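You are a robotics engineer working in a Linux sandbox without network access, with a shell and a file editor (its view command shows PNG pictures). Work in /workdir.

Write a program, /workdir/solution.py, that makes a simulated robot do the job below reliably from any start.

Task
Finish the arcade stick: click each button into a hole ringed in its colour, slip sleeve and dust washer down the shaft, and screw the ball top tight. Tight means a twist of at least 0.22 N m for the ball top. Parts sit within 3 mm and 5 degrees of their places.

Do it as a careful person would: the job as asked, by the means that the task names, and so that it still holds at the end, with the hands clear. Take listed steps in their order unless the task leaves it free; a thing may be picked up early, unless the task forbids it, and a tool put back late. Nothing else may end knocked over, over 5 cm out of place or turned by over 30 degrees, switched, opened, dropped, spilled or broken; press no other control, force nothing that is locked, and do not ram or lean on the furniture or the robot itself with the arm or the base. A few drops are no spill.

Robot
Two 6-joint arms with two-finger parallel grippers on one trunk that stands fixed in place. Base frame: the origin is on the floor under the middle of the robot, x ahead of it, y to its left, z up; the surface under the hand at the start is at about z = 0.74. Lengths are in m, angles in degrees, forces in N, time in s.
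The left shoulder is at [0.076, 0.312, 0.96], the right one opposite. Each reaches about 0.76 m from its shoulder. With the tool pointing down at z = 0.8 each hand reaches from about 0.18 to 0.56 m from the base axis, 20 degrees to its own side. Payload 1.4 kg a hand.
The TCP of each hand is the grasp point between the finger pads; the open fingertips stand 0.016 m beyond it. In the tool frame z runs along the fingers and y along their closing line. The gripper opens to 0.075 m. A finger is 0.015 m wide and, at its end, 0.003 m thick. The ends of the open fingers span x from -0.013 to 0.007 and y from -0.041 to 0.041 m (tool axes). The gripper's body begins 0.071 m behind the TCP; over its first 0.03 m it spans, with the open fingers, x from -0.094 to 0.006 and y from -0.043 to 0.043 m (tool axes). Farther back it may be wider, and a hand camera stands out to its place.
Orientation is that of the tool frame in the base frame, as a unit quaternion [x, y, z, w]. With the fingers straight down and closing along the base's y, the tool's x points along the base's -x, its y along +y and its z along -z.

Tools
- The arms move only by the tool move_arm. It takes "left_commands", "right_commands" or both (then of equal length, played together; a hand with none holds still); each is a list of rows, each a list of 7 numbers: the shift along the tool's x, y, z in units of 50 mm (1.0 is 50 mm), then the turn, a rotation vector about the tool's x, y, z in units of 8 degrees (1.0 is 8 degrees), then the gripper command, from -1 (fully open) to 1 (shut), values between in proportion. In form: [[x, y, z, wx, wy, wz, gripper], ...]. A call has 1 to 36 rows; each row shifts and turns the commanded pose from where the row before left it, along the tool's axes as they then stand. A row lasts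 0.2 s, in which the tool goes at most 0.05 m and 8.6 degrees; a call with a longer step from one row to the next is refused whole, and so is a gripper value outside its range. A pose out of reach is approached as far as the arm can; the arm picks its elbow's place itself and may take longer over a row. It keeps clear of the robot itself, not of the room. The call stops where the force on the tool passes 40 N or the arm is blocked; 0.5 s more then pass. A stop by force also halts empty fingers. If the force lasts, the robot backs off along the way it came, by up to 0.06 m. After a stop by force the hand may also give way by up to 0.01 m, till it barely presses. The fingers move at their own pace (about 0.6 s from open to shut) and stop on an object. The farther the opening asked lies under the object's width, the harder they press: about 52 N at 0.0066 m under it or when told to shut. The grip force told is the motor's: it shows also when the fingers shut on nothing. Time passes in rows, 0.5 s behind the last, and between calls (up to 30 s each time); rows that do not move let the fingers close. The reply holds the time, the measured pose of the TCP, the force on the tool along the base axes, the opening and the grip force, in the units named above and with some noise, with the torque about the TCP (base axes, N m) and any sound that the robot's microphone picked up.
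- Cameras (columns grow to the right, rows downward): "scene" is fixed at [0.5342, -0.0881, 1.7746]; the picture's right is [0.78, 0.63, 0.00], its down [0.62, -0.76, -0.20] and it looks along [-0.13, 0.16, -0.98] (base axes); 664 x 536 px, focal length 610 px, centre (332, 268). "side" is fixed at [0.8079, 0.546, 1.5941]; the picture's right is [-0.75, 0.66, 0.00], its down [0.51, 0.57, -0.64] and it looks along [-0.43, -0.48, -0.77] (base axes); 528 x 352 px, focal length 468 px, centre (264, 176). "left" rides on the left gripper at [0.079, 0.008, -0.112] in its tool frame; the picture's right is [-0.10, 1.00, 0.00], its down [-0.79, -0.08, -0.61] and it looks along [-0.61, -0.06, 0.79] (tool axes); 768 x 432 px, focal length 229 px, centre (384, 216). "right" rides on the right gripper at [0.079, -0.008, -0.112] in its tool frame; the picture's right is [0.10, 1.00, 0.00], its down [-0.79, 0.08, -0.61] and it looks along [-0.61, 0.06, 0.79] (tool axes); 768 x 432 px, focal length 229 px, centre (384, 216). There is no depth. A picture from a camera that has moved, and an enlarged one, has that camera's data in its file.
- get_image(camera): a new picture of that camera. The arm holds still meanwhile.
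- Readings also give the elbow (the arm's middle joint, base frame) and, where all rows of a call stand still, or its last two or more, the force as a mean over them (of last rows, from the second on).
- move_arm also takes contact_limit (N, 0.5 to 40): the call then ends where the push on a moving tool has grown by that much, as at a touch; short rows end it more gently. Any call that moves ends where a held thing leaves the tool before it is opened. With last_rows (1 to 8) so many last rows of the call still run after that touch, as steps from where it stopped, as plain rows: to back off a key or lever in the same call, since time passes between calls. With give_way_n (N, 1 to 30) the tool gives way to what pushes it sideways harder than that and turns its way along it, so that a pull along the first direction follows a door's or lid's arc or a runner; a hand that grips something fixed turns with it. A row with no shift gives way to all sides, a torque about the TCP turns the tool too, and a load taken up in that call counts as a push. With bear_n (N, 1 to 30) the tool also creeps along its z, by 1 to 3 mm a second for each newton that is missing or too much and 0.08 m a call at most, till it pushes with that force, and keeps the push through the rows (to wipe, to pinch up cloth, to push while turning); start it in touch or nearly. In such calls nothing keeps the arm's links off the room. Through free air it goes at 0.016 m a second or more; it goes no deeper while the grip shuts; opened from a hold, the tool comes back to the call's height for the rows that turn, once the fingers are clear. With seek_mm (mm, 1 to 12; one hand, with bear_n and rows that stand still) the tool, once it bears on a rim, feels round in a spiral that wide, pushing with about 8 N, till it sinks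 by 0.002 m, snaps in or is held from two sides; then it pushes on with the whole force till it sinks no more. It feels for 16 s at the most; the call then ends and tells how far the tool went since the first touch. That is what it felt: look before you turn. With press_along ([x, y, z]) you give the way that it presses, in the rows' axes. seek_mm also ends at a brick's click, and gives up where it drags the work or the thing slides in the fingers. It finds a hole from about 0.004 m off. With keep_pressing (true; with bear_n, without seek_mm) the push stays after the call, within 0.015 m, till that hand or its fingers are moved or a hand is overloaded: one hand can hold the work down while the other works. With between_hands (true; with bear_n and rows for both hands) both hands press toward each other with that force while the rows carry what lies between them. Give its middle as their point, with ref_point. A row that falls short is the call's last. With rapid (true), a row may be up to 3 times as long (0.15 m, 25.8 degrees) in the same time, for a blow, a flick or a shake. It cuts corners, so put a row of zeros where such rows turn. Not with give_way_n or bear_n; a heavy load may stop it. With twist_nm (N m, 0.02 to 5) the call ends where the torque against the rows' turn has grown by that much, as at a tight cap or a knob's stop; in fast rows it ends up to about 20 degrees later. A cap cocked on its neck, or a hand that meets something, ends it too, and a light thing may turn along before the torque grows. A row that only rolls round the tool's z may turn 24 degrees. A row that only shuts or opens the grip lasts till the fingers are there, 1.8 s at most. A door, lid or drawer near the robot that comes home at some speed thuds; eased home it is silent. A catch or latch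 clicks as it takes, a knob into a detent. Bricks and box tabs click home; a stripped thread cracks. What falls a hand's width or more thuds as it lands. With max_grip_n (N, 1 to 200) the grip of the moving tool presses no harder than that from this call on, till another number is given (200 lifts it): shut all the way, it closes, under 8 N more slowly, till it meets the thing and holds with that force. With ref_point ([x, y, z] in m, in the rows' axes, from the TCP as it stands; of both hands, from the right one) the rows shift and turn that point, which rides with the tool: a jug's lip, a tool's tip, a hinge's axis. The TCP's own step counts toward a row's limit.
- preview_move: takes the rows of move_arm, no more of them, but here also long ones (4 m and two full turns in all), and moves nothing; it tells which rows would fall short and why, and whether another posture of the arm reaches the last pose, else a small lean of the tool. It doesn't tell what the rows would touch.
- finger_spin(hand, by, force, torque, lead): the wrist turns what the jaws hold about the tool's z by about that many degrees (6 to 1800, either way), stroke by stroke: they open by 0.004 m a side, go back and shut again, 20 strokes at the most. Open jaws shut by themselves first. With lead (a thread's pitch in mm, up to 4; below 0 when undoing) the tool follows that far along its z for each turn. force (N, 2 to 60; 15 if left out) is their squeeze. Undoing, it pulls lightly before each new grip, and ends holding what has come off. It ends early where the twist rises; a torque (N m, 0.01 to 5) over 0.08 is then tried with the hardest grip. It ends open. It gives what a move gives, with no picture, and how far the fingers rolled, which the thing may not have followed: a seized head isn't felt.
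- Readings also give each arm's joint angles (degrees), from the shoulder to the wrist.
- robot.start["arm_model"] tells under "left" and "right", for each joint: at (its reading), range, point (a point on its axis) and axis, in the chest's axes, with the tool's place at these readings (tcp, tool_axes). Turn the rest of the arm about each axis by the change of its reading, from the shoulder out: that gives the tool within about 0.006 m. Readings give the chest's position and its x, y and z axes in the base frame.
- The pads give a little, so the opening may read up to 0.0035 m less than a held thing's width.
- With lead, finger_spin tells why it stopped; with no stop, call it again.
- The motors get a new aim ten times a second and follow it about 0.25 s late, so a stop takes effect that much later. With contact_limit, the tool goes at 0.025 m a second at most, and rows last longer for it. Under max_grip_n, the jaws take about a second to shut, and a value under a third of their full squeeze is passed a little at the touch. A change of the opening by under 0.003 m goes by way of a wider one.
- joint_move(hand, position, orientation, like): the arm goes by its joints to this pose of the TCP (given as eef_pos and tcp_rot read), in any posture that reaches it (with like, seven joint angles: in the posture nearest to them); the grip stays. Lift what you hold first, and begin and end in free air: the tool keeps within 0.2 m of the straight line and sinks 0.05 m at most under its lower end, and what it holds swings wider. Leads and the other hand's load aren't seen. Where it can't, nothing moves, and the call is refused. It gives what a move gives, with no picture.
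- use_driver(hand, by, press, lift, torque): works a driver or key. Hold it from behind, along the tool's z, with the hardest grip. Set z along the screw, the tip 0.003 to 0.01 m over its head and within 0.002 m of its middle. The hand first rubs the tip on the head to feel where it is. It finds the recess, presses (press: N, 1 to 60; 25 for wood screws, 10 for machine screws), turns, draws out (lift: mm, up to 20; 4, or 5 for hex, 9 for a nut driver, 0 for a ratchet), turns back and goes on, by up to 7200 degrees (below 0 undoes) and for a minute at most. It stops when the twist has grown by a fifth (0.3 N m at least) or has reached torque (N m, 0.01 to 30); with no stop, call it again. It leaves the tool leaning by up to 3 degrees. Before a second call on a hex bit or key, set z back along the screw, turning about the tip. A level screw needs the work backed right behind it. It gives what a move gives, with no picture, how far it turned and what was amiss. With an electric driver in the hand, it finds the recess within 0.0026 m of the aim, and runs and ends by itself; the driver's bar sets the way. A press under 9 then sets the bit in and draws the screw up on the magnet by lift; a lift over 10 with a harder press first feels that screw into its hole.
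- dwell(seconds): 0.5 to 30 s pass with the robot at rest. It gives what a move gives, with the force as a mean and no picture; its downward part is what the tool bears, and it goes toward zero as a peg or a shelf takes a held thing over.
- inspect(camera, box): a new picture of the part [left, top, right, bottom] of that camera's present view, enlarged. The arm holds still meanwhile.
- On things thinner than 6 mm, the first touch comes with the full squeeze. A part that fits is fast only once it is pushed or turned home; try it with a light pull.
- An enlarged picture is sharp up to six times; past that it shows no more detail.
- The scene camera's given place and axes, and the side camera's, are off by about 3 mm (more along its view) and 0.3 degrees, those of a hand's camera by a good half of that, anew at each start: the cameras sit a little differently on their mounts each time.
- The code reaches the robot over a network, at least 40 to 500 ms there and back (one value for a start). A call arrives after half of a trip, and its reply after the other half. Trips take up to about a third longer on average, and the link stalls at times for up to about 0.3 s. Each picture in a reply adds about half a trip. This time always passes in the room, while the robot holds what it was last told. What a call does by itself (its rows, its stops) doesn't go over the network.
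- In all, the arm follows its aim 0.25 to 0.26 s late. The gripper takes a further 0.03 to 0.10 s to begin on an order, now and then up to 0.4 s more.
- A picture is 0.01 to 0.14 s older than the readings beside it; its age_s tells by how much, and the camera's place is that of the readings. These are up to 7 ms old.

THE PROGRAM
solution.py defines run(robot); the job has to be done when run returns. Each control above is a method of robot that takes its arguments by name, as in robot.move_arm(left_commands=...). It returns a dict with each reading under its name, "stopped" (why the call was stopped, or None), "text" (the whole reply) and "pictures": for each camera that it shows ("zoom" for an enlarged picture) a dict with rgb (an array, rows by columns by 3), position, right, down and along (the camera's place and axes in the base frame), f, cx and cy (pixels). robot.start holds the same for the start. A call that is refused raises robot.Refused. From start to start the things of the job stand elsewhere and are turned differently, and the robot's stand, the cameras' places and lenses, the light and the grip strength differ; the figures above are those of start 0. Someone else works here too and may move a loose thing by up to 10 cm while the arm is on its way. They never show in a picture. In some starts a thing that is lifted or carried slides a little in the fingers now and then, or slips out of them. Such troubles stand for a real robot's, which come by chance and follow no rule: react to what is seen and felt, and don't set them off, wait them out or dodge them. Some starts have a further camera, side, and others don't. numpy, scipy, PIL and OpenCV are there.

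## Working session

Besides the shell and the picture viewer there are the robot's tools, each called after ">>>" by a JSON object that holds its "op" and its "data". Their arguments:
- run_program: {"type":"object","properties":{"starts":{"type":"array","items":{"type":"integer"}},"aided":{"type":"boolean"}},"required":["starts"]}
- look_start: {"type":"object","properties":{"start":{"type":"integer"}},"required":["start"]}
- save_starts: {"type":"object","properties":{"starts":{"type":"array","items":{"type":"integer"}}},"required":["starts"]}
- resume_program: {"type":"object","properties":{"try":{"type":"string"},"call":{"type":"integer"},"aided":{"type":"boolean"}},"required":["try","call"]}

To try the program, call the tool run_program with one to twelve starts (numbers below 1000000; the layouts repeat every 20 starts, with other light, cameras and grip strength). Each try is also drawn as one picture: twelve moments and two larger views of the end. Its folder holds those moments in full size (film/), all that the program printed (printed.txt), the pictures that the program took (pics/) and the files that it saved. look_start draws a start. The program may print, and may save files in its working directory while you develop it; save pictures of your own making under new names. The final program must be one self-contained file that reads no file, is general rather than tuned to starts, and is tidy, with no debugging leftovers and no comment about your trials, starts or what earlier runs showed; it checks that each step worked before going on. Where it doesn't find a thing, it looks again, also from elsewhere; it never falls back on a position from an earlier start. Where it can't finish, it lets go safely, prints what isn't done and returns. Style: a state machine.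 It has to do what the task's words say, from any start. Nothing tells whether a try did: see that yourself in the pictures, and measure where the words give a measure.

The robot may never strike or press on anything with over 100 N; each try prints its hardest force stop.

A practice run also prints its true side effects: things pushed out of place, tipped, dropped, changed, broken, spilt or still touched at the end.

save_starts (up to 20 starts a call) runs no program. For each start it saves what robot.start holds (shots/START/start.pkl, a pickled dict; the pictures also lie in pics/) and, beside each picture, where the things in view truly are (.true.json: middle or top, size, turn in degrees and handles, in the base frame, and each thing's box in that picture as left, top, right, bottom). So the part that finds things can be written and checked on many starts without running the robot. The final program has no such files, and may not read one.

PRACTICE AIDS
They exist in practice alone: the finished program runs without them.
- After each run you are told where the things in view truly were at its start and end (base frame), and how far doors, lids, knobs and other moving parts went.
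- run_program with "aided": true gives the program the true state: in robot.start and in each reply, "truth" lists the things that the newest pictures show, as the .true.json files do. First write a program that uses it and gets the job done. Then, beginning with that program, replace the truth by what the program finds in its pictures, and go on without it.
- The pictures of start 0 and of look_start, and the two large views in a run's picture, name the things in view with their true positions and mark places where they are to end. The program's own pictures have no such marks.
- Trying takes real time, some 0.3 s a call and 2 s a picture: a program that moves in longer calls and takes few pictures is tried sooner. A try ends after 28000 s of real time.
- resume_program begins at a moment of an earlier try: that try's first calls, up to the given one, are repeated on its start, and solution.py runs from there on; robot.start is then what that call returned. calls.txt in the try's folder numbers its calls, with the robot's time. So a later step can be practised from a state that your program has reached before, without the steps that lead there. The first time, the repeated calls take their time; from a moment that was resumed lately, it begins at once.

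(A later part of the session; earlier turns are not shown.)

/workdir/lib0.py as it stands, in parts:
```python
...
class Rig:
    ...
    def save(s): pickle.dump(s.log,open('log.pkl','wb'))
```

>>> {"op": "run_program", "data": {"starts": [2008,2009,2010,2011,2012,2013,2014,2015,3003,3012,4017,5000], "aided": false}}

```text
start 2008: the program ran to its end; ended at 557 s after 524 calls; force stops 0; side effects: none; picture: runs/027_start2008/film.png
truly, at the start (base frame, m): arcade stick case middle [0.426, -0.006, 0.79], turned -94.0 degrees; shaft sleeve middle [0.518, 0.193, 0.761], turned 86.0 degrees; dust washer middle [0.509, 0.243, 0.76], turned 86.0 degrees; red arcade button middle [0.411, -0.195, 0.762], turned 86.0 degrees; green arcade button middle [0.373, 0.188, 0.762], turned 86.0 degrees; yellow arcade button middle [0.343, -0.255, 0.762], turned 86.0 degrees; blue arcade button middle [0.442, 0.248, 0.762], turned 86.0 degrees; blue arcade button middle [0.347, -0.191, 0.762], turned 86.0 degrees; red arcade button middle [0.378, 0.252, 0.762], turned 86.0 degrees; green arcade button middle [0.437, 0.184, 0.762], turned 86.0 degrees; yellow arcade button middle [0.407, -0.259, 0.762], turned 86.0 degrees; white arcade button middle [0.473, -0.2, 0.762], turned 86.0 degrees; white arcade button middle [0.469, -0.263, 0.762], turned 86.0 degrees; ball top middle [0.486, 0.165, 0.764], turned 86.0 degrees; kit board middle [0.426, -0.006, 0.751], turned -94.0 degrees; frame bar middle [0.52, 0.669, 0.749], turned -180.0 degrees
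truly, at the end (base frame, m): arcade stick case middle [0.427, -0.005, 0.79], turned -94.0 degrees; shaft sleeve middle [0.427, 0.08, 0.811], turned 47.0 degrees; dust washer middle [0.427, 0.08, 0.799], turned 62.0 degrees; red arcade button middle [0.394, -0.071, 0.792], turned 104.0 degrees; green arcade button middle [0.385, 0.01, 0.792], turned 64.0 degrees; yellow arcade button middle [0.385, -0.11, 0.792], turned 108.0 degrees; blue arcade button middle [0.397, -0.031, 0.792], turned 49.0 degrees; blue arcade button middle [0.44, -0.074, 0.792], turned 97.0 degrees; red arcade button middle [0.431, 0.007, 0.792], turned 56.0 degrees; green arcade button middle [0.431, -0.113, 0.792], turned 55.0 degrees; yellow arcade button middle [0.443, -0.034, 0.792], turned 115.0 degrees; white arcade button middle [0.489, -0.057, 0.792], turned 102.0 degrees; white arcade button middle [0.486, -0.101, 0.792], turned 106.0 degrees; ball top middle [0.426, 0.08, 0.84], turned -50.0 degrees; red t-shirt middle [0.626, 0.453, 0.809], its own corners (two of the hem, then the upper outer ends) [[0.785, 0.494, 0.798], [0.783, 0.404, 0.8], [0.679, 0.352, 0.809], [0.684, 0.553, 0.808]], the middle of its top edge [0.807, 0.449, 0.785], 28% lying open; teal t-shirt middle [0.627, 0.453, 0.789], its own corners (two of the hem, then the upper outer ends) [[0.785, 0.495, 0.786], [0.783, 0.403, 0.787], [0.679, 0.352, 0.788], [0.684, 0.553, 0.788]], the middle of its top edge [0.81, 0.449, 0.781], 29% lying open
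The arcade stick is finished.

start 2009: the program ran to its end; ended at 695 s after 551 calls; force stops 0; side effects: none; picture: runs/027_start2009/film.png
truly, at the start (base frame, m): arcade stick case middle [0.395, 0.041, 0.79], turned -84.0 degrees; shaft sleeve middle [0.452, 0.253, 0.761], turned 96.0 degrees; dust washer middle [0.435, 0.3, 0.76], turned 96.0 degrees; red arcade button middle [0.413, -0.149, 0.762], turned 96.0 degrees; green arcade button middle [0.31, 0.223, 0.762], turned 96.0 degrees; yellow arcade button middle [0.356, -0.219, 0.762], turned 96.0 degrees; blue arcade button middle [0.367, 0.293, 0.762], turned 96.0 degrees; blue arcade button middle [0.349, -0.155, 0.762], turned 96.0 degrees; red arcade button middle [0.304, 0.286, 0.762], turned 96.0 degrees; green arcade button middle [0.374, 0.229, 0.762], turned 96.0 degrees; yellow arcade button middle [0.42, -0.212, 0.762], turned 96.0 degrees; white arcade button middle [0.475, -0.142, 0.762], turned 96.0 degrees; white arcade button middle [0.481, -0.206, 0.762], turned 96.0 degrees; ball top middle [0.425, 0.22, 0.764], turned 96.0 degrees; kit board middle [0.395, 0.041, 0.751], turned -84.0 degrees
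truly, at the end (base frame, m): arcade stick case middle [0.395, 0.041, 0.79], turned -84.0 degrees; shaft sleeve middle [0.381, 0.125, 0.811], turned 53.0 degrees; dust washer middle [0.381, 0.125, 0.799], turned 68.0 degrees; red arcade button middle [0.375, -0.029, 0.792], turned 113.0 degrees; green arcade button middle [0.352, 0.049, 0.792], turned 72.0 degrees; yellow arcade button middle [0.373, -0.07, 0.792], turned 116.0 degrees; blue arcade button middle [0.37, 0.011, 0.792], turned 55.0 degrees; blue arcade button middle [0.42, -0.024, 0.792], turned 106.0 degrees; red arcade button middle [0.398, 0.054, 0.792], turned 62.0 degrees; green arcade button middle [0.418, -0.065, 0.792], turned 62.0 degrees; yellow arcade button middle [0.416, 0.015, 0.792], turned 123.0 degrees; white arcade button middle [0.466, 0.0, 0.792], turned 113.0 degrees; white arcade button middle [0.471, -0.043, 0.792], turned 115.0 degrees; ball top middle [0.381, 0.125, 0.84], turned 119.0 degrees; red t-shirt middle [0.626, 0.503, 0.809], its own corners (two of the hem, then the upper outer ends) [[0.785, 0.544, 0.798], [0.783, 0.454, 0.8], [0.679, 0.402, 0.809], [0.684, 0.603, 0.808]], the middle of its top edge [0.807, 0.499, 0.785], 28% lying open; teal t-shirt middle [0.626, 0.503, 0.789], its own corners (two of the hem, then the upper outer ends) [[0.785, 0.545, 0.786], [0.783, 0.453, 0.787], [0.679, 0.402, 0.788], [0.684, 0.603, 0.788]], the middle of its top edge [0.81, 0.499, 0.781], 29% lying open
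The arcade stick is finished.

start 2010: the program ran to its end; ended at 606 s after 528 calls; force stops 0; side effects: none; picture: runs/027_start2010/film.png
truly, at the start (base frame, m): arcade stick case middle [0.434, 0.055, 0.79], turned -83.0 degrees; shaft sleeve middle [0.488, 0.268, 0.761], turned 97.0 degrees; dust washer middle [0.47, 0.315, 0.76], turned 97.0 degrees; red arcade button middle [0.454, -0.134, 0.762], turned 97.0 degrees; green arcade button middle [0.346, 0.237, 0.762], turned 97.0 degrees; yellow arcade button middle [0.397, -0.204, 0.762], turned 97.0 degrees; blue arcade button middle [0.403, 0.308, 0.762], turned 97.0 degrees; blue arcade button middle [0.39, -0.141, 0.762], turned 97.0 degrees; red arcade button middle [0.339, 0.3, 0.762], turned 97.0 degrees; green arcade button middle [0.41, 0.244, 0.762], turned 97.0 degrees; yellow arcade button middle [0.461, -0.197, 0.762], turned 97.0 degrees; white arcade button middle [0.515, -0.126, 0.762], turned 97.0 degrees; white arcade button middle [0.522, -0.19, 0.762], turned 97.0 degrees; ball top middle [0.461, 0.235, 0.764], turned 97.0 degrees; kit board middle [0.434, 0.055, 0.751], turned -83.0 degrees
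truly, at the end (base frame, m): arcade stick case middle [0.434, 0.056, 0.79], turned -84.0 degrees; shaft sleeve middle [0.419, 0.14, 0.811], turned 61.0 degrees; dust washer middle [0.42, 0.14, 0.799], turned 70.0 degrees; red arcade button middle [0.414, -0.015, 0.792], turned 112.0 degrees; green arcade button middle [0.391, 0.063, 0.792], turned 72.0 degrees; yellow arcade button middle [0.413, -0.055, 0.792], turned 115.0 degrees; blue arcade button middle [0.41, 0.025, 0.792], turned 57.0 degrees; blue arcade button middle [0.46, -0.01, 0.792], turned 107.0 degrees; red arcade button middle [0.437, 0.068, 0.792], turned 64.0 degrees; green arcade button middle [0.458, -0.05, 0.792], turned 63.0 degrees; yellow arcade button middle [0.455, 0.03, 0.792], turned 121.0 degrees; white arcade button middle [0.505, 0.016, 0.792], turned 111.0 degrees; white arcade button middle [0.51, -0.028, 0.792], turned 114.0 degrees; ball top middle [0.419, 0.14, 0.84], turned 120.0 degrees; red t-shirt middle [0.626, 0.503, 0.809], its own corners (two of the hem, then the upper outer ends) [[0.785, 0.544, 0.798], [0.783, 0.454, 0.8], [0.679, 0.402, 0.809], [0.684, 0.603, 0.808]], the middle of its top edge [0.807, 0.499, 0.785], 28% lying open; teal t-shirt middle [0.626, 0.503, 0.789], its own corners (two of the hem, then the upper outer ends) [[0.785, 0.545, 0.786], [0.783, 0.453, 0.787], [0.679, 0.402, 0.788], [0.684, 0.603, 0.788]], the middle of its top edge [0.81, 0.499, 0.781], 29% lying open
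The arcade stick is finished.

start 2011: the program ran to its end; ended at 575 s after 544 calls; force stops 0; side effects: none; picture: runs/027_start2011/film.png
truly, at the start (base frame, m): arcade stick case middle [0.424, -0.055, 0.79], turned -91.0 degrees; shaft sleeve middle [0.506, 0.148, 0.761], turned 89.0 degrees; dust washer middle [0.495, 0.197, 0.76], turned 89.0 degrees; red arcade button middle [0.418, -0.245, 0.762], turned 89.0 degrees; green arcade button middle [0.362, 0.136, 0.762], turned 89.0 degrees; yellow arcade button middle [0.353, -0.308, 0.762], turned 89.0 degrees; blue arcade button middle [0.427, 0.199, 0.762], turned 89.0 degrees; blue arcade button middle [0.354, -0.244, 0.762], turned 89.0 degrees; red arcade button middle [0.363, 0.2, 0.762], turned 89.0 degrees; green arcade button middle [0.426, 0.135, 0.762], turned 89.0 degrees; yellow arcade button middle [0.417, -0.309, 0.762], turned 89.0 degrees; white arcade button middle [0.48, -0.247, 0.762], turned 89.0 degrees; white arcade button middle [0.479, -0.311, 0.762], turned 89.0 degrees; ball top middle [0.475, 0.119, 0.764], turned 89.0 degrees; kit board middle [0.424, -0.055, 0.751], turned -91.0 degrees; red t-shirt middle [0.627, 0.403, 0.809], its own corners (two of the hem, then the upper outer ends) [[0.785, 0.444, 0.798], [0.783, 0.353, 0.8], [0.68, 0.302, 0.809], [0.684, 0.502, 0.808]], the middle of its top edge [0.807, 0.399, 0.785], 28% lying open
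truly, at the end (base frame, m): arcade stick case middle [0.424, -0.054, 0.79], turned -91.0 degrees; shaft sleeve middle [0.42, 0.03, 0.811], turned 30.0 degrees; dust washer middle [0.42, 0.03, 0.799], turned 66.0 degrees; red arcade button middle [0.394, -0.122, 0.792], turned 108.0 degrees; green arcade button middle [0.434, -0.163, 0.792], turned 55.0 degrees; yellow arcade button middle [0.388, -0.162, 0.792], turned 113.0 degrees; blue arcade button middle [0.395, -0.082, 0.792], turned 55.0 degrees; blue arcade button middle [0.44, -0.123, 0.792], turned 103.0 degrees; red arcade button middle [0.428, -0.043, 0.792], turned 64.0 degrees; green arcade button middle [0.382, -0.042, 0.792], turned 67.0 degrees; yellow arcade button middle [0.441, -0.083, 0.792], turned 120.0 degrees; white arcade button middle [0.489, -0.104, 0.792], turned 106.0 degrees; white arcade button middle [0.488, -0.148, 0.792], turned 110.0 degrees; ball top middle [0.419, 0.031, 0.84], turned 115.0 degrees; red t-shirt middle [0.627, 0.403, 0.809], its own corners (two of the hem, then the upper outer ends) [[0.785, 0.444, 0.798], [0.783, 0.353, 0.8], [0.68, 0.302, 0.809], [0.684, 0.502, 0.808]], the middle of its top edge [0.807, 0.399, 0.785], 28% lying open; teal t-shirt middle [0.627, 0.403, 0.789], its own corners (two of the hem, then the upper outer ends) [[0.785, 0.444, 0.786], [0.783, 0.353, 0.787], [0.68, 0.302, 0.788], [0.684, 0.502, 0.788]], the middle of its top edge [0.81, 0.399, 0.781], 29% lying open
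The arcade stick is finished.

start 2012: the program ran to its end; ended at 822 s after 576 calls; force stops 0; side effects: none; picture: runs/027_start2012/film.png
truly, at the start (base frame, m): arcade stick case middle [0.486, 0.091, 0.79], turned -87.0 degrees; shaft sleeve middle [0.551, 0.3, 0.761], turned 93.0 degrees; dust washer middle [0.536, 0.348, 0.76], turned 93.0 degrees; red arcade button middle [0.495, -0.099, 0.762], turned 93.0 degrees; green arcade button middle [0.408, 0.276, 0.762], turned 93.0 degrees; yellow arcade button middle [0.435, -0.167, 0.762], turned 93.0 degrees; blue arcade button middle [0.468, 0.344, 0.762], turned 93.0 degrees; blue arcade button middle [0.431, -0.103, 0.762], turned 93.0 degrees; red arcade button middle [0.404, 0.34, 0.762], turned 93.0 degrees; green arcade button middle [0.472, 0.28, 0.762], turned 93.0 degrees; yellow arcade button middle [0.499, -0.163, 0.762], turned 93.0 degrees; white arcade button middle [0.557, -0.095, 0.762], turned 93.0 degrees; white arcade button middle [0.561, -0.159, 0.762], turned 93.0 degrees; ball top middle [0.523, 0.268, 0.764], turned 93.0 degrees; kit board middle [0.486, 0.091, 0.751], turned -87.0 degrees
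truly, at the end (base frame, m): arcade stick case middle [0.486, 0.092, 0.79], turned -87.0 degrees; shaft sleeve middle [0.475, 0.176, 0.811], turned 70.0 degrees; dust washer middle [0.474, 0.176, 0.799], turned 70.0 degrees; red arcade button middle [0.462, 0.022, 0.792], turned 108.0 degrees; green arcade button middle [0.443, 0.101, 0.792], turned 70.0 degrees; yellow arcade button middle [0.459, -0.018, 0.792], turned 109.0 degrees; blue arcade button middle [0.46, 0.062, 0.792], turned 58.0 degrees; blue arcade button middle [0.508, 0.025, 0.792], turned 102.0 degrees; red arcade button middle [0.489, 0.104, 0.792], turned 62.0 degrees; green arcade button middle [0.504, -0.016, 0.792], turned 60.0 degrees; yellow arcade button middle [0.506, 0.065, 0.792], turned 108.0 degrees; white arcade button middle [0.555, 0.048, 0.792], turned 105.0 degrees; white arcade button middle [0.557, 0.004, 0.792], turned 107.0 degrees; ball top middle [0.475, 0.176, 0.84], turned 131.0 degrees
Setback in approach: the yellow button isn't where it was seen
The arcade stick is finished.

start 2013: the program ran to its end; ended at 610 s after 519 calls; force stops 0; side effects: none; picture: runs/027_start2013/film.png
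truly, at the start (base frame, m): arcade stick case middle [0.441, 0.099, 0.79], turned -96.0 degrees; shaft sleeve middle [0.541, 0.294, 0.761], turned 84.0 degrees; dust washer middle [0.534, 0.344, 0.76], turned 84.0 degrees; red arcade button middle [0.419, -0.09, 0.762], turned 84.0 degrees; green arcade button middle [0.396, 0.295, 0.762], turned 84.0 degrees; yellow arcade button middle [0.349, -0.147, 0.762], turned 84.0 degrees; blue arcade button middle [0.467, 0.351, 0.762], turned 84.0 degrees; blue arcade button middle [0.356, -0.083, 0.762], turned 84.0 degrees; red arcade button middle [0.403, 0.358, 0.762], turned 84.0 degrees; green arcade button middle [0.46, 0.288, 0.762], turned 84.0 degrees; yellow arcade button middle [0.412, -0.154, 0.762], turned 84.0 degrees; white arcade button middle [0.481, -0.097, 0.762], turned 84.0 degrees; white arcade button middle [0.474, -0.16, 0.762], turned 84.0 degrees; ball top middle [0.508, 0.268, 0.764], turned 84.0 degrees
truly, at the end (base frame, m): arcade stick case middle [0.442, 0.099, 0.79], turned -96.0 degrees; shaft sleeve middle [0.446, 0.184, 0.811], turned 61.0 degrees; dust washer middle [0.447, 0.184, 0.799], turned 62.0 degrees; red arcade button middle [0.407, 0.035, 0.792], turned 97.0 degrees; green arcade button middle [0.402, 0.116, 0.792], turned 54.0 degrees; yellow arcade button middle [0.457, 0.069, 0.792], turned 110.0 degrees; blue arcade button middle [0.411, 0.074, 0.792], turned 47.0 degrees; blue arcade button middle [0.453, 0.029, 0.792], turned 102.0 degrees; red arcade button middle [0.448, 0.111, 0.792], turned 48.0 degrees; green arcade button middle [0.442, -0.01, 0.792], turned 46.0 degrees; yellow arcade button middle [0.397, -0.005, 0.792], turned 102.0 degrees; white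 arcade button middle [0.503, 0.044, 0.792], turned 94.0 degrees; white arcade button middle [0.498, 0.0, 0.792], turned 98.0 degrees; ball top middle [0.446, 0.184, 0.84], turned -21.0 degrees
The arcade stick is finished.

start 2014: the program ran to its end; ended at 597 s after 545 calls; force stops 0; side effects: none; picture: runs/027_start2014/film.png
truly, at the start (base frame, m): arcade stick case middle [0.441, 0.009, 0.79], turned -89.0 degrees; shaft sleeve middle [0.514, 0.216, 0.761], turned 91.0 degrees; dust washer middle [0.501, 0.264, 0.76], turned 91.0 degrees; red arcade button middle [0.443, -0.181, 0.762], turned 91.0 degrees; green arcade button middle [0.37, 0.197, 0.762], turned 91.0 degrees; yellow arcade button middle [0.381, -0.247, 0.762], turned 91.0 degrees; blue arcade button middle [0.433, 0.263, 0.762], turned 91.0 degrees; blue arcade button middle [0.379, -0.183, 0.762], turned 91.0 degrees; red arcade button middle [0.369, 0.261, 0.762], turned 91.0 degrees; green arcade button middle [0.434, 0.199, 0.762], turned 91.0 degrees; yellow arcade button middle [0.445, -0.245, 0.762], turned 91.0 degrees; white arcade button middle [0.505, -0.18, 0.762], turned 91.0 degrees; white arcade button middle [0.507, -0.244, 0.762], turned 91.0 degrees; ball top middle [0.484, 0.185, 0.764], turned 91.0 degrees; kit board middle [0.441, 0.009, 0.751], turned -89.0 degrees
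truly, at the end (base frame, m): arcade stick case middle [0.441, 0.009, 0.79], turned -89.0 degrees; shaft sleeve middle [0.434, 0.094, 0.811], turned 52.0 degrees; dust washer middle [0.434, 0.094, 0.799], turned 67.0 degrees; red arcade button middle [0.415, -0.059, 0.792], turned 108.0 degrees; green arcade button middle [0.399, 0.02, 0.792], turned 70.0 degrees; yellow arcade button middle [0.41, -0.099, 0.792], turned 112.0 degrees; blue arcade button middle [0.414, -0.019, 0.792], turned 55.0 degrees; blue arcade button middle [0.461, -0.058, 0.792], turned 103.0 degrees; red arcade button middle [0.445, 0.022, 0.792], turned 62.0 degrees; green arcade button middle [0.456, -0.098, 0.792], turned 60.0 degrees; yellow arcade button middle [0.46, -0.018, 0.792], turned 118.0 degrees; white arcade button middle [0.508, -0.037, 0.792], turned 107.0 degrees; white arcade button middle [0.509, -0.081, 0.792], turned 110.0 degrees; ball top middle [0.433, 0.094, 0.84], turned 121.0 degrees; red t-shirt middle [0.626, 0.453, 0.809], its own corners (two of the hem, then the upper outer ends) [[0.785, 0.494, 0.798], [0.783, 0.404, 0.8], [0.679, 0.352, 0.809], [0.684, 0.553, 0.808]], the middle of its top edge [0.807, 0.449, 0.785], 28% lying open; teal t-shirt middle [0.627, 0.453, 0.789], its own corners (two of the hem, then the upper outer ends) [[0.785, 0.495, 0.786], [0.783, 0.403, 0.787], [0.679, 0.352, 0.788], [0.684, 0.553, 0.788]], the middle of its top edge [0.81, 0.449, 0.781], 29% lying open
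The arcade stick is finished.

start 2015: the program ran to its end; ended at 821 s after 566 calls; force stops 0; side effects: none; picture: runs/027_start2015/film.png
truly, at the start (base frame, m): arcade stick case middle [0.484, -0.049, 0.79], turned -85.0 degrees; shaft sleeve middle [0.544, 0.162, 0.761], turned 95.0 degrees; dust washer middle [0.527, 0.209, 0.76], turned 95.0 degrees; red arcade button middle [0.499, -0.239, 0.762], turned 95.0 degrees; green arcade button middle [0.402, 0.134, 0.762], turned 95.0 degrees; yellow arcade button middle [0.44, -0.308, 0.762], turned 95.0 degrees; blue arcade button middle [0.46, 0.204, 0.762], turned 95.0 degrees; blue arcade button middle [0.435, -0.244, 0.762], turned 95.0 degrees; red arcade button middle [0.396, 0.198, 0.762], turned 95.0 degrees; green arcade button middle [0.465, 0.14, 0.762], turned 95.0 degrees; yellow arcade button middle [0.504, -0.303, 0.762], turned 95.0 degrees; white arcade button middle [0.56, -0.233, 0.762], turned 95.0 degrees; white arcade button middle [0.566, -0.297, 0.762], turned 95.0 degrees; ball top middle [0.516, 0.129, 0.764], turned 95.0 degrees; orange block middle [0.48, 0.727, 0.77], turned -90.0 degrees; frame bar middle [0.57, 0.668, 0.749], turned -180.0 degrees
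truly, at the end (base frame, m): arcade stick case middle [0.484, -0.05, 0.79], turned -85.0 degrees; shaft sleeve middle [0.471, 0.034, 0.811], turned 35.0 degrees; dust washer middle [0.472, 0.034, 0.799], turned 72.0 degrees; red arcade button middle [0.462, -0.12, 0.792], turned 110.0 degrees; green arcade button middle [0.505, -0.156, 0.792], turned 61.0 degrees; yellow arcade button middle [0.459, -0.16, 0.792], turned 115.0 degrees; blue arcade button middle [0.459, -0.08, 0.792], turned 64.0 degrees; blue arcade button middle [0.508, -0.116, 0.792], turned 108.0 degrees; red arcade button middle [0.487, -0.038, 0.792], turned 73.0 degrees; green arcade button middle [0.441, -0.041, 0.792], turned 75.0 degrees; yellow arcade button middle [0.504, -0.076, 0.792], turned 124.0 degrees; white arcade button middle [0.554, -0.092, 0.792], turned 111.0 degrees; white arcade button middle [0.558, -0.136, 0.792], turned 114.0 degrees; ball top middle [0.471, 0.034, 0.84], turned 87.0 degrees
The arcade stick is finished.

start 3003: the program ran to its end; ended at 566 s after 495 calls; force stops 0; side effects: none; picture: runs/027_start3003/film.png
truly, at the start (base frame, m): arcade stick case middle [0.433, 0.048, 0.79], turned -88.0 degrees; shaft sleeve middle [0.504, 0.256, 0.761], turned 92.0 degrees; dust washer middle [0.49, 0.304, 0.76], turned 92.0 degrees; red arcade button middle [0.437, -0.142, 0.762], turned 92.0 degrees; green arcade button middle [0.36, 0.236, 0.762], turned 92.0 degrees; yellow arcade button middle [0.376, -0.208, 0.762], turned 92.0 degrees; blue arcade button middle [0.422, 0.302, 0.762], turned 92.0 degrees; blue arcade button middle [0.373, -0.144, 0.762], turned 92.0 degrees; red arcade button middle [0.358,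 0.3, 0.762], turned 92.0 degrees; green arcade button middle [0.424, 0.238, 0.762], turned 92.0 degrees; yellow arcade button middle [0.44, -0.206, 0.762], turned 92.0 degrees; white arcade button middle [0.499, -0.14, 0.762], turned 92.0 degrees; white arcade button middle [0.502, -0.203, 0.762], turned 92.0 degrees; ball top middle [0.475, 0.225, 0.764], turned 92.0 degrees; red t-shirt middle [0.627, 0.503, 0.809], its own corners (two of the hem, then the upper outer ends) [[0.785, 0.544, 0.798], [0.783, 0.453, 0.8], [0.68, 0.402, 0.809], [0.684, 0.602, 0.808]], the middle of its top edge [0.807, 0.499, 0.785], 28% lying open; teal t-shirt middle [0.627, 0.503, 0.789], its own corners (two of the hem, then the upper outer ends) [[0.785, 0.544, 0.786], [0.783, 0.453, 0.787], [0.68, 0.402, 0.788], [0.684, 0.602, 0.788]], the middle of its top edge [0.81, 0.499, 0.781], 29% lying open
truly, at the end (base frame, m): arcade stick case middle [0.433, 0.049, 0.79], turned -88.0 degrees; shaft sleeve middle [0.424, 0.133, 0.811], turned 62.0 degrees; dust washer middle [0.425, 0.133, 0.799], turned 66.0 degrees; red arcade button middle [0.407, -0.02, 0.792], turned 108.0 degrees; green arcade button middle [0.39, 0.059, 0.792], turned 67.0 degrees; yellow arcade button middle [0.403, -0.06, 0.792], turned 111.0 degrees; blue arcade button middle [0.406, 0.02, 0.792], turned 52.0 degrees; blue arcade button middle [0.453, -0.018, 0.792], turned 102.0 degrees; red arcade button middle [0.436, 0.061, 0.792], turned 58.0 degrees; green arcade button middle [0.449, -0.059, 0.792], turned 58.0 degrees; yellow arcade button middle [0.452, 0.021, 0.792], turned 118.0 degrees; white arcade button middle [0.5, 0.003, 0.792], turned 106.0 degrees; white arcade button middle [0.502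, -0.041, 0.792], turned 109.0 degrees; ball top middle [0.424, 0.134, 0.84], turned 125.0 degrees; red t-shirt middle [0.627, 0.503, 0.809], its own corners (two of the hem, then the upper outer ends) [[0.785, 0.544, 0.798], [0.783, 0.453, 0.8], [0.68, 0.402, 0.809], [0.684, 0.602, 0.808]], the middle of its top edge [0.807, 0.499, 0.785], 28% lying open; teal t-shirt middle [0.627, 0.503, 0.789], its own corners (two of the hem, then the upper outer ends) [[0.785, 0.544, 0.786], [0.783, 0.453, 0.787], [0.68, 0.402, 0.788], [0.684, 0.602, 0.788]], the middle of its top edge [0.81, 0.499, 0.781], 29% lying open
The arcade stick is finished.

start 3012: the program ran to its end; ended at 764 s after 540 calls; force stops 0; side effects: none; picture: runs/027_start3012/film.png
truly, at the start (base frame, m): arcade stick case middle [0.486, 0.091, 0.79], turned -87.0 degrees; shaft sleeve middle [0.551, 0.3, 0.761], turned 93.0 degrees; dust washer middle [0.536, 0.348, 0.76], turned 93.0 degrees; red arcade button middle [0.495, -0.099, 0.762], turned 93.0 degrees; green arcade button middle [0.408, 0.276, 0.762], turned 93.0 degrees; yellow arcade button middle [0.435, -0.167, 0.762], turned 93.0 degrees; blue arcade button middle [0.468, 0.344, 0.762], turned 93.0 degrees; blue arcade button middle [0.431, -0.103, 0.762], turned 93.0 degrees; red arcade button middle [0.404, 0.34, 0.762], turned 93.0 degrees; green arcade button middle [0.472, 0.28, 0.762], turned 93.0 degrees; yellow arcade button middle [0.499, -0.163, 0.762], turned 93.0 degrees; white arcade button middle [0.557, -0.095, 0.762], turned 93.0 degrees; white arcade button middle [0.561, -0.159, 0.762], turned 93.0 degrees; ball top middle [0.523, 0.268, 0.764], turned 93.0 degrees; kit board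 middle [0.486, 0.091, 0.751], turned -87.0 degrees
truly, at the end (base frame, m): arcade stick case middle [0.486, 0.092, 0.79], turned -87.0 degrees; shaft sleeve middle [0.476, 0.176, 0.811], turned 95.0 degrees; dust washer middle [0.476, 0.176, 0.799], turned 70.0 degrees; red arcade button middle [0.462, 0.022, 0.792], turned 106.0 degrees; green arcade button middle [0.443, 0.101, 0.792], turned 70.0 degrees; yellow arcade button middle [0.458, -0.018, 0.792], turned 109.0 degrees; blue arcade button middle [0.46, 0.062, 0.792], turned 57.0 degrees; blue arcade button middle [0.508, 0.025, 0.792], turned 109.0 degrees; red arcade button middle [0.489, 0.104, 0.792], turned 61.0 degrees; green arcade button middle [0.504, -0.016, 0.792], turned 60.0 degrees; yellow arcade button middle [0.506, 0.065, 0.792], turned 116.0 degrees; white arcade button middle [0.555, 0.048, 0.792], turned 106.0 degrees; white arcade button middle [0.557, 0.004, 0.792], turned 107.0 degrees; ball top middle [0.475, 0.176, 0.84], turned -23.0 degrees
The arcade stick is finished.

start 4017: the program ran to its end; ended at 683 s after 515 calls; force stops 0; side effects: none; picture: runs/027_start4017/film.png
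truly, at the start (base frame, m): arcade stick case middle [0.439, 0.007, 0.79], turned -90.0 degrees; shaft sleeve middle [0.516, 0.212, 0.761], turned 90.0 degrees; dust washer middle [0.504, 0.261, 0.76], turned 90.0 degrees; red arcade button middle [0.438, -0.183, 0.762], turned 90.0 degrees; green arcade button middle [0.372, 0.197, 0.762], turned 90.0 degrees; yellow arcade button middle [0.375, -0.247, 0.762], turned 90.0 degrees; blue arcade button middle [0.436, 0.261, 0.762], turned 90.0 degrees; blue arcade button middle [0.374, -0.183, 0.762], turned 90.0 degrees; red arcade button middle [0.372, 0.261, 0.762], turned 90.0 degrees; green arcade button middle [0.436, 0.197, 0.762], turned 90.0 degrees; yellow arcade button middle [0.439, -0.247, 0.762], turned 90.0 degrees; white arcade button middle [0.5, -0.183, 0.762], turned 90.0 degrees; white arcade button middle [0.501, -0.247, 0.762], turned 90.0 degrees; ball top middle [0.486, 0.182, 0.764], turned 90.0 degrees; frame bar middle [0.52, 0.669, 0.749], turned -180.0 degrees; red t-shirt middle [0.627, 0.453, 0.809], its own corners (two of the hem, then the upper outer ends) [[0.785, 0.494, 0.798], [0.783, 0.403, 0.8], [0.68, 0.352, 0.809], [0.684, 0.552, 0.808]], the middle of its top edge [0.807, 0.449, 0.785], 28% lying open
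truly, at the end (base frame, m): arcade stick case middle [0.439, 0.008, 0.79], turned -90.0 degrees; shaft sleeve middle [0.433, 0.092, 0.811], turned 52.0 degrees; dust washer middle [0.434, 0.092, 0.799], turned 66.0 degrees; red arcade button middle [0.412, -0.06, 0.792], turned 107.0 degrees; green arcade button middle [0.397, 0.02, 0.792], turned 69.0 degrees; yellow arcade button middle [0.406, -0.1, 0.792], turned 111.0 degrees; blue arcade button middle [0.411, -0.02, 0.792], turned 54.0 degrees; blue arcade button middle [0.458, -0.06, 0.792], turned 101.0 degrees; red arcade button middle [0.443, 0.02, 0.792], turned 62.0 degrees; green arcade button middle [0.452, -0.1, 0.792], turned 59.0 degrees; yellow arcade button middle [0.457, -0.02, 0.792], turned 118.0 degrees; white arcade button middle [0.506, -0.04, 0.792], turned 107.0 degrees; white arcade button middle [0.506, -0.084, 0.792], turned 109.0 degrees; ball top middle [0.433, 0.093, 0.84], turned -46.0 degrees; red t-shirt middle [0.627, 0.453, 0.809], its own corners (two of the hem, then the upper outer ends) [[0.785, 0.494, 0.798], [0.783, 0.403, 0.8], [0.68, 0.352, 0.809], [0.684, 0.552, 0.808]], the middle of its top edge [0.807, 0.449, 0.785], 28% lying open; teal t-shirt middle [0.627, 0.453, 0.789], its own corners (two of the hem, then the upper outer ends) [[0.785, 0.494, 0.786], [0.783, 0.403, 0.787], [0.68, 0.352, 0.788], [0.684, 0.552, 0.788]], the middle of its top edge [0.81, 0.449, 0.781], 29% lying open
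The arcade stick is finished.

start 5000: the program ran to its end; ended at 542 s after 534 calls; force stops 0; side effects: none; picture: runs/027_start5000/film.png
truly, at the start (base frame, m): arcade stick case middle [0.486, 0.047, 0.79], turned -88.0 degrees; shaft sleeve middle [0.557, 0.255, 0.761], turned 92.0 degrees; dust washer middle [0.543, 0.303, 0.76], turned 92.0 degrees; red arcade button middle [0.491, -0.143, 0.762], turned 92.0 degrees; green arcade button middle [0.413, 0.234, 0.762], turned 92.0 degrees; yellow arcade button middle [0.429, -0.209, 0.762], turned 92.0 degrees; blue arcade button middle [0.475, 0.301, 0.762], turned 92.0 degrees; blue arcade button middle [0.427, -0.145, 0.762], turned 92.0 degrees; red arcade button middle [0.411, 0.298, 0.762], turned 92.0 degrees; green arcade button middle [0.477, 0.237, 0.762], turned 92.0 degrees; yellow arcade button middle [0.493, -0.207, 0.762], turned 92.0 degrees; white arcade button middle [0.553, -0.141, 0.762], turned 92.0 degrees; white arcade button middle [0.555, -0.205, 0.762], turned 92.0 degrees; ball top middle [0.528, 0.223, 0.764], turned 92.0 degrees
truly, at the end (base frame, m): arcade stick case middle [0.487, 0.047, 0.79], turned -88.0 degrees; shaft sleeve middle [0.478, 0.132, 0.811], turned 59.0 degrees; dust washer middle [0.478, 0.131, 0.799], turned 70.0 degrees; red arcade button middle [0.461, -0.022, 0.792], turned 106.0 degrees; green arcade button middle [0.444, 0.058, 0.792], turned 70.0 degrees; yellow arcade button middle [0.456, -0.062, 0.792], turned 108.0 degrees; blue arcade button middle [0.46, 0.018, 0.792], turned 56.0 degrees; blue arcade button middle [0.507, -0.02, 0.792], turned 101.0 degrees; red arcade button middle [0.49, 0.059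, 0.792], turned 62.0 degrees; green arcade button middle [0.502, -0.06, 0.792], turned 61.0 degrees; yellow arcade button middle [0.506, 0.02, 0.792], turned 115.0 degrees; white arcade button middle [0.554, 0.002, 0.792], turned 105.0 degrees; white arcade button middle [0.556, -0.042, 0.792], turned 107.0 degrees; ball top middle [0.478, 0.132, 0.84], turned 128.0 degrees
The arcade stick is finished.
```

View /workdir/runs/027_start2012/film.png

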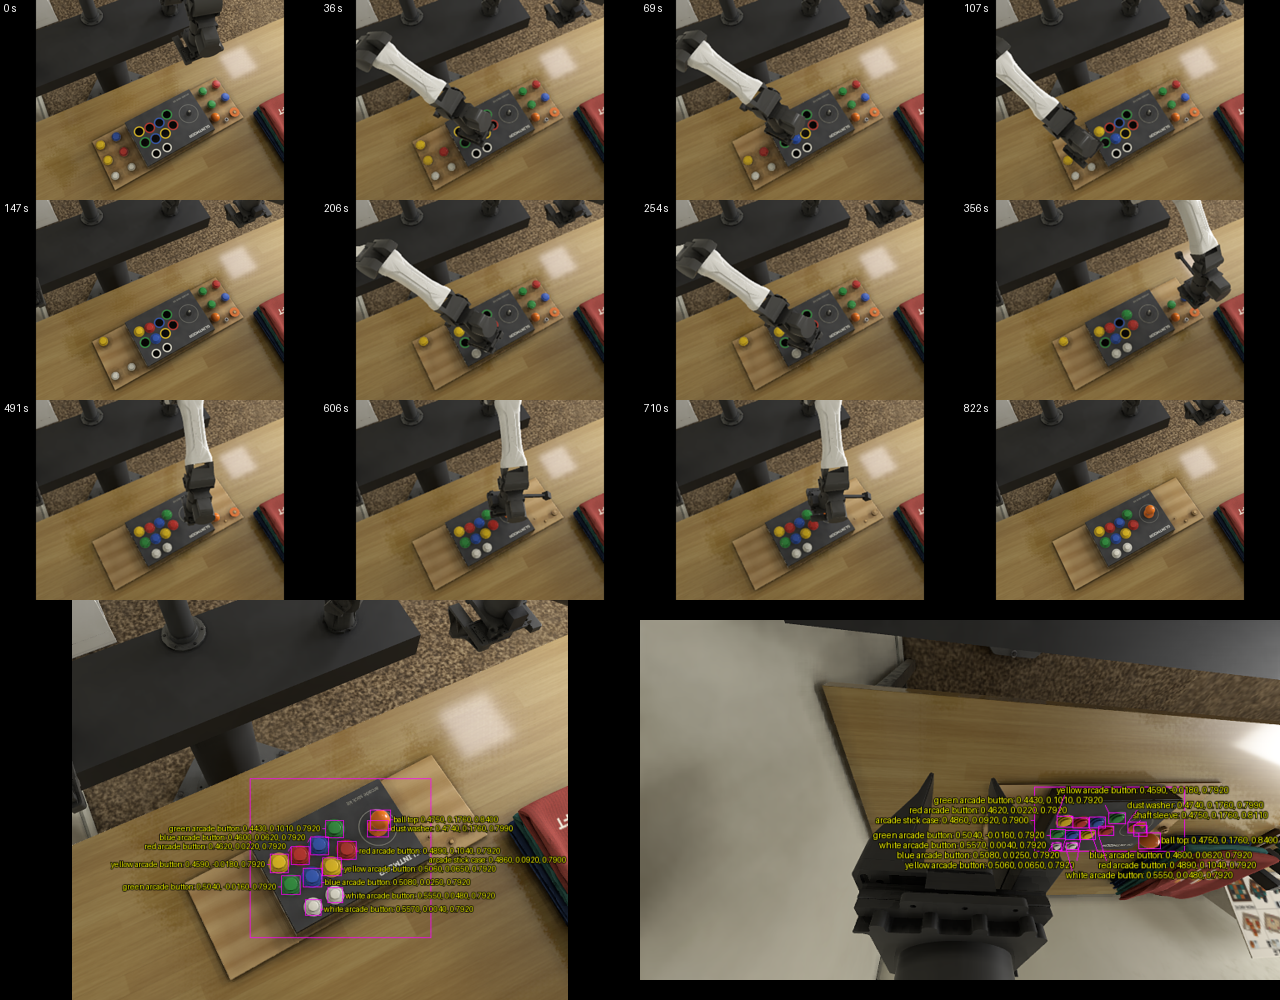

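```bash
cd /workdir && ls runs/027_start2012 runs/027_start2012/film; tail -22 runs/027_start2012/calls.txt | cut -c1-260; md5sum solution.py runs/027_start2012/solution.py runs/024_start1000/solution.py; cat runs/027_*/printed.txt | sort | uniq -c; cat runs/024_*/printed.txt | sort | uniq -c
```

```text
runs/027_start2012:
calls.txt
film
film.png
pics
printed.txt
solution.py

runs/027_start2012/film:
00_0s.png
01_36s.png
02_69s.png
03_107s.png
04_147s.png
05_206s.png
06_254s.png
07_356s.png
08_491s.png
09_606s.png
10_710s.png
11_822s.png
555 781.5 s inspect
556 787.6 s move_arm
557 790.7 s move_arm
558 795.7 s move_arm
559 797.0 s move_arm
560 797.3 s get_image
561 797.9 s inspect
562 800.8 s move_arm
563 802.3 s move_arm
564 803.8 s move_arm
565 805.2 s move_arm
566 806.8 s move_arm
567 808.2 s move_arm
568 809.7 s move_arm
569 811.2 s move_arm
570 812.7 s move_arm
571 814.2 s move_arm
572 815.5 s move_arm
573 815.9 s get_image
574 816.5 s inspect
575 818.1 s move_arm
576 821.6 s move_arm
ccfe6a747116c9d811309685be0dc0fc  solution.py
ccfe6a747116c9d811309685be0dc0fc  runs/027_start2012/solution.py
ccfe6a747116c9d811309685be0dc0fc  runs/024_start1000/solution.py
      1 Setback in approach: the yellow button isn't where it was seen
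     12 The arcade stick is finished.
      2 Setback in approach: the white button isn't where it was seen
      1 Setback in approach: the yellow button isn't where it was seen
      1 Setback in carry: the blue button has slipped out of the fingers
     12 The arcade stick is finished.
```

```bash
cd /workdir && cat > end027.py <<'E'
import glob, numpy as np, cv2
from PIL import Image, ImageDraw
tiles=[]
for d in sorted(glob.glob('runs/027_*')):
    f=sorted(glob.glob(d+'/film/*.png'))
    a,b=[Image.open(x).convert('RGB') for x in (f[0],f[-1])]
    B=np.asarray(b).astype(float)
    # centre on the blue buttons of the last frame
    m=((B[...,2]>B[...,0]+45)&(B[...,2]>B[...,1]+30)).astype(np.uint8)
    n,l,st,c=cv2.connectedComponentsWithStats(m)
    k=[i for i in range(1,n) if 30<st[i,4]<700]
    k=sorted(k,key=lambda i:np.hypot(*(c[i]-np.array(b.size)/2)))[:2]
    cx,cy=np.mean([c[i] for i in k],0)
    box=(int(cx-115),int(cy-115),int(cx+115),int(cy+115))
    t=Image.new('RGB',(520,260))
    t.paste(a.crop(box).resize((260,260),Image.LANCZOS),(0,0)); t.paste(b.crop(box).resize((260,260),Image.LANCZOS),(260,0))
    ImageDraw.Draw(t).text((4,4),d.split('start')[1],fill='white')
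    tiles.append(t)
M=Image.new('RGB',(520*3,260*4))
for i,t in enumerate(tiles): M.paste(t,(520*(i%3),260*(i//3)))
M.save('end027.png')
E
python end027.py
```

```text
(no output)
```

View /workdir/end027.png

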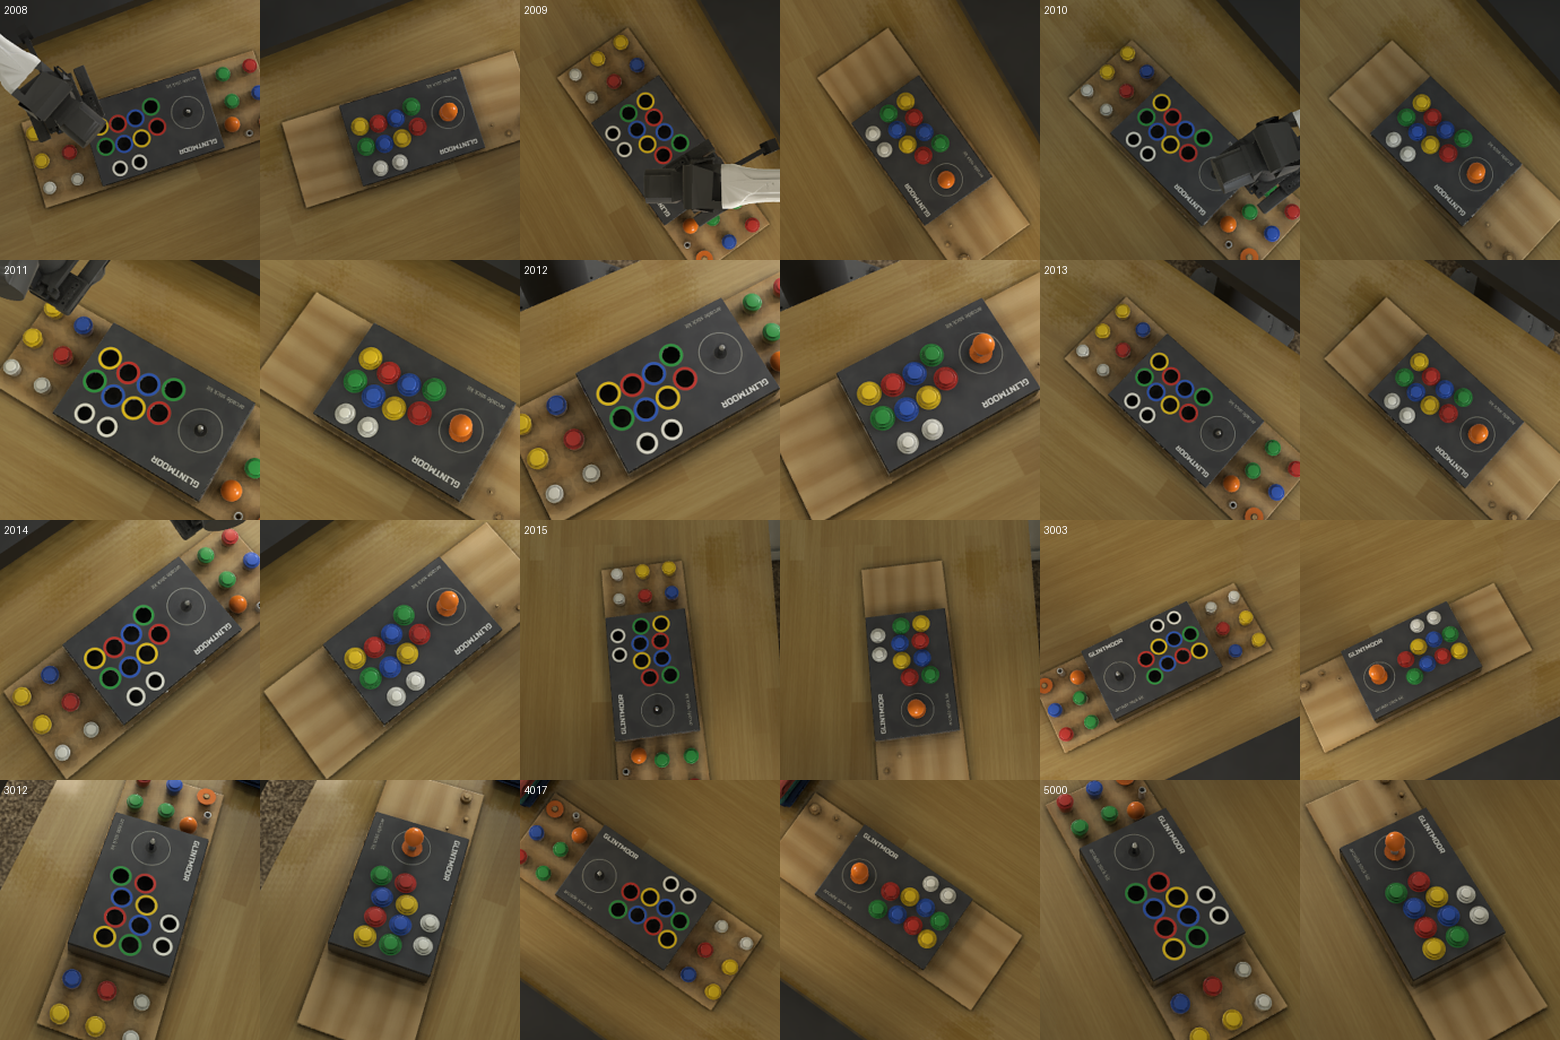

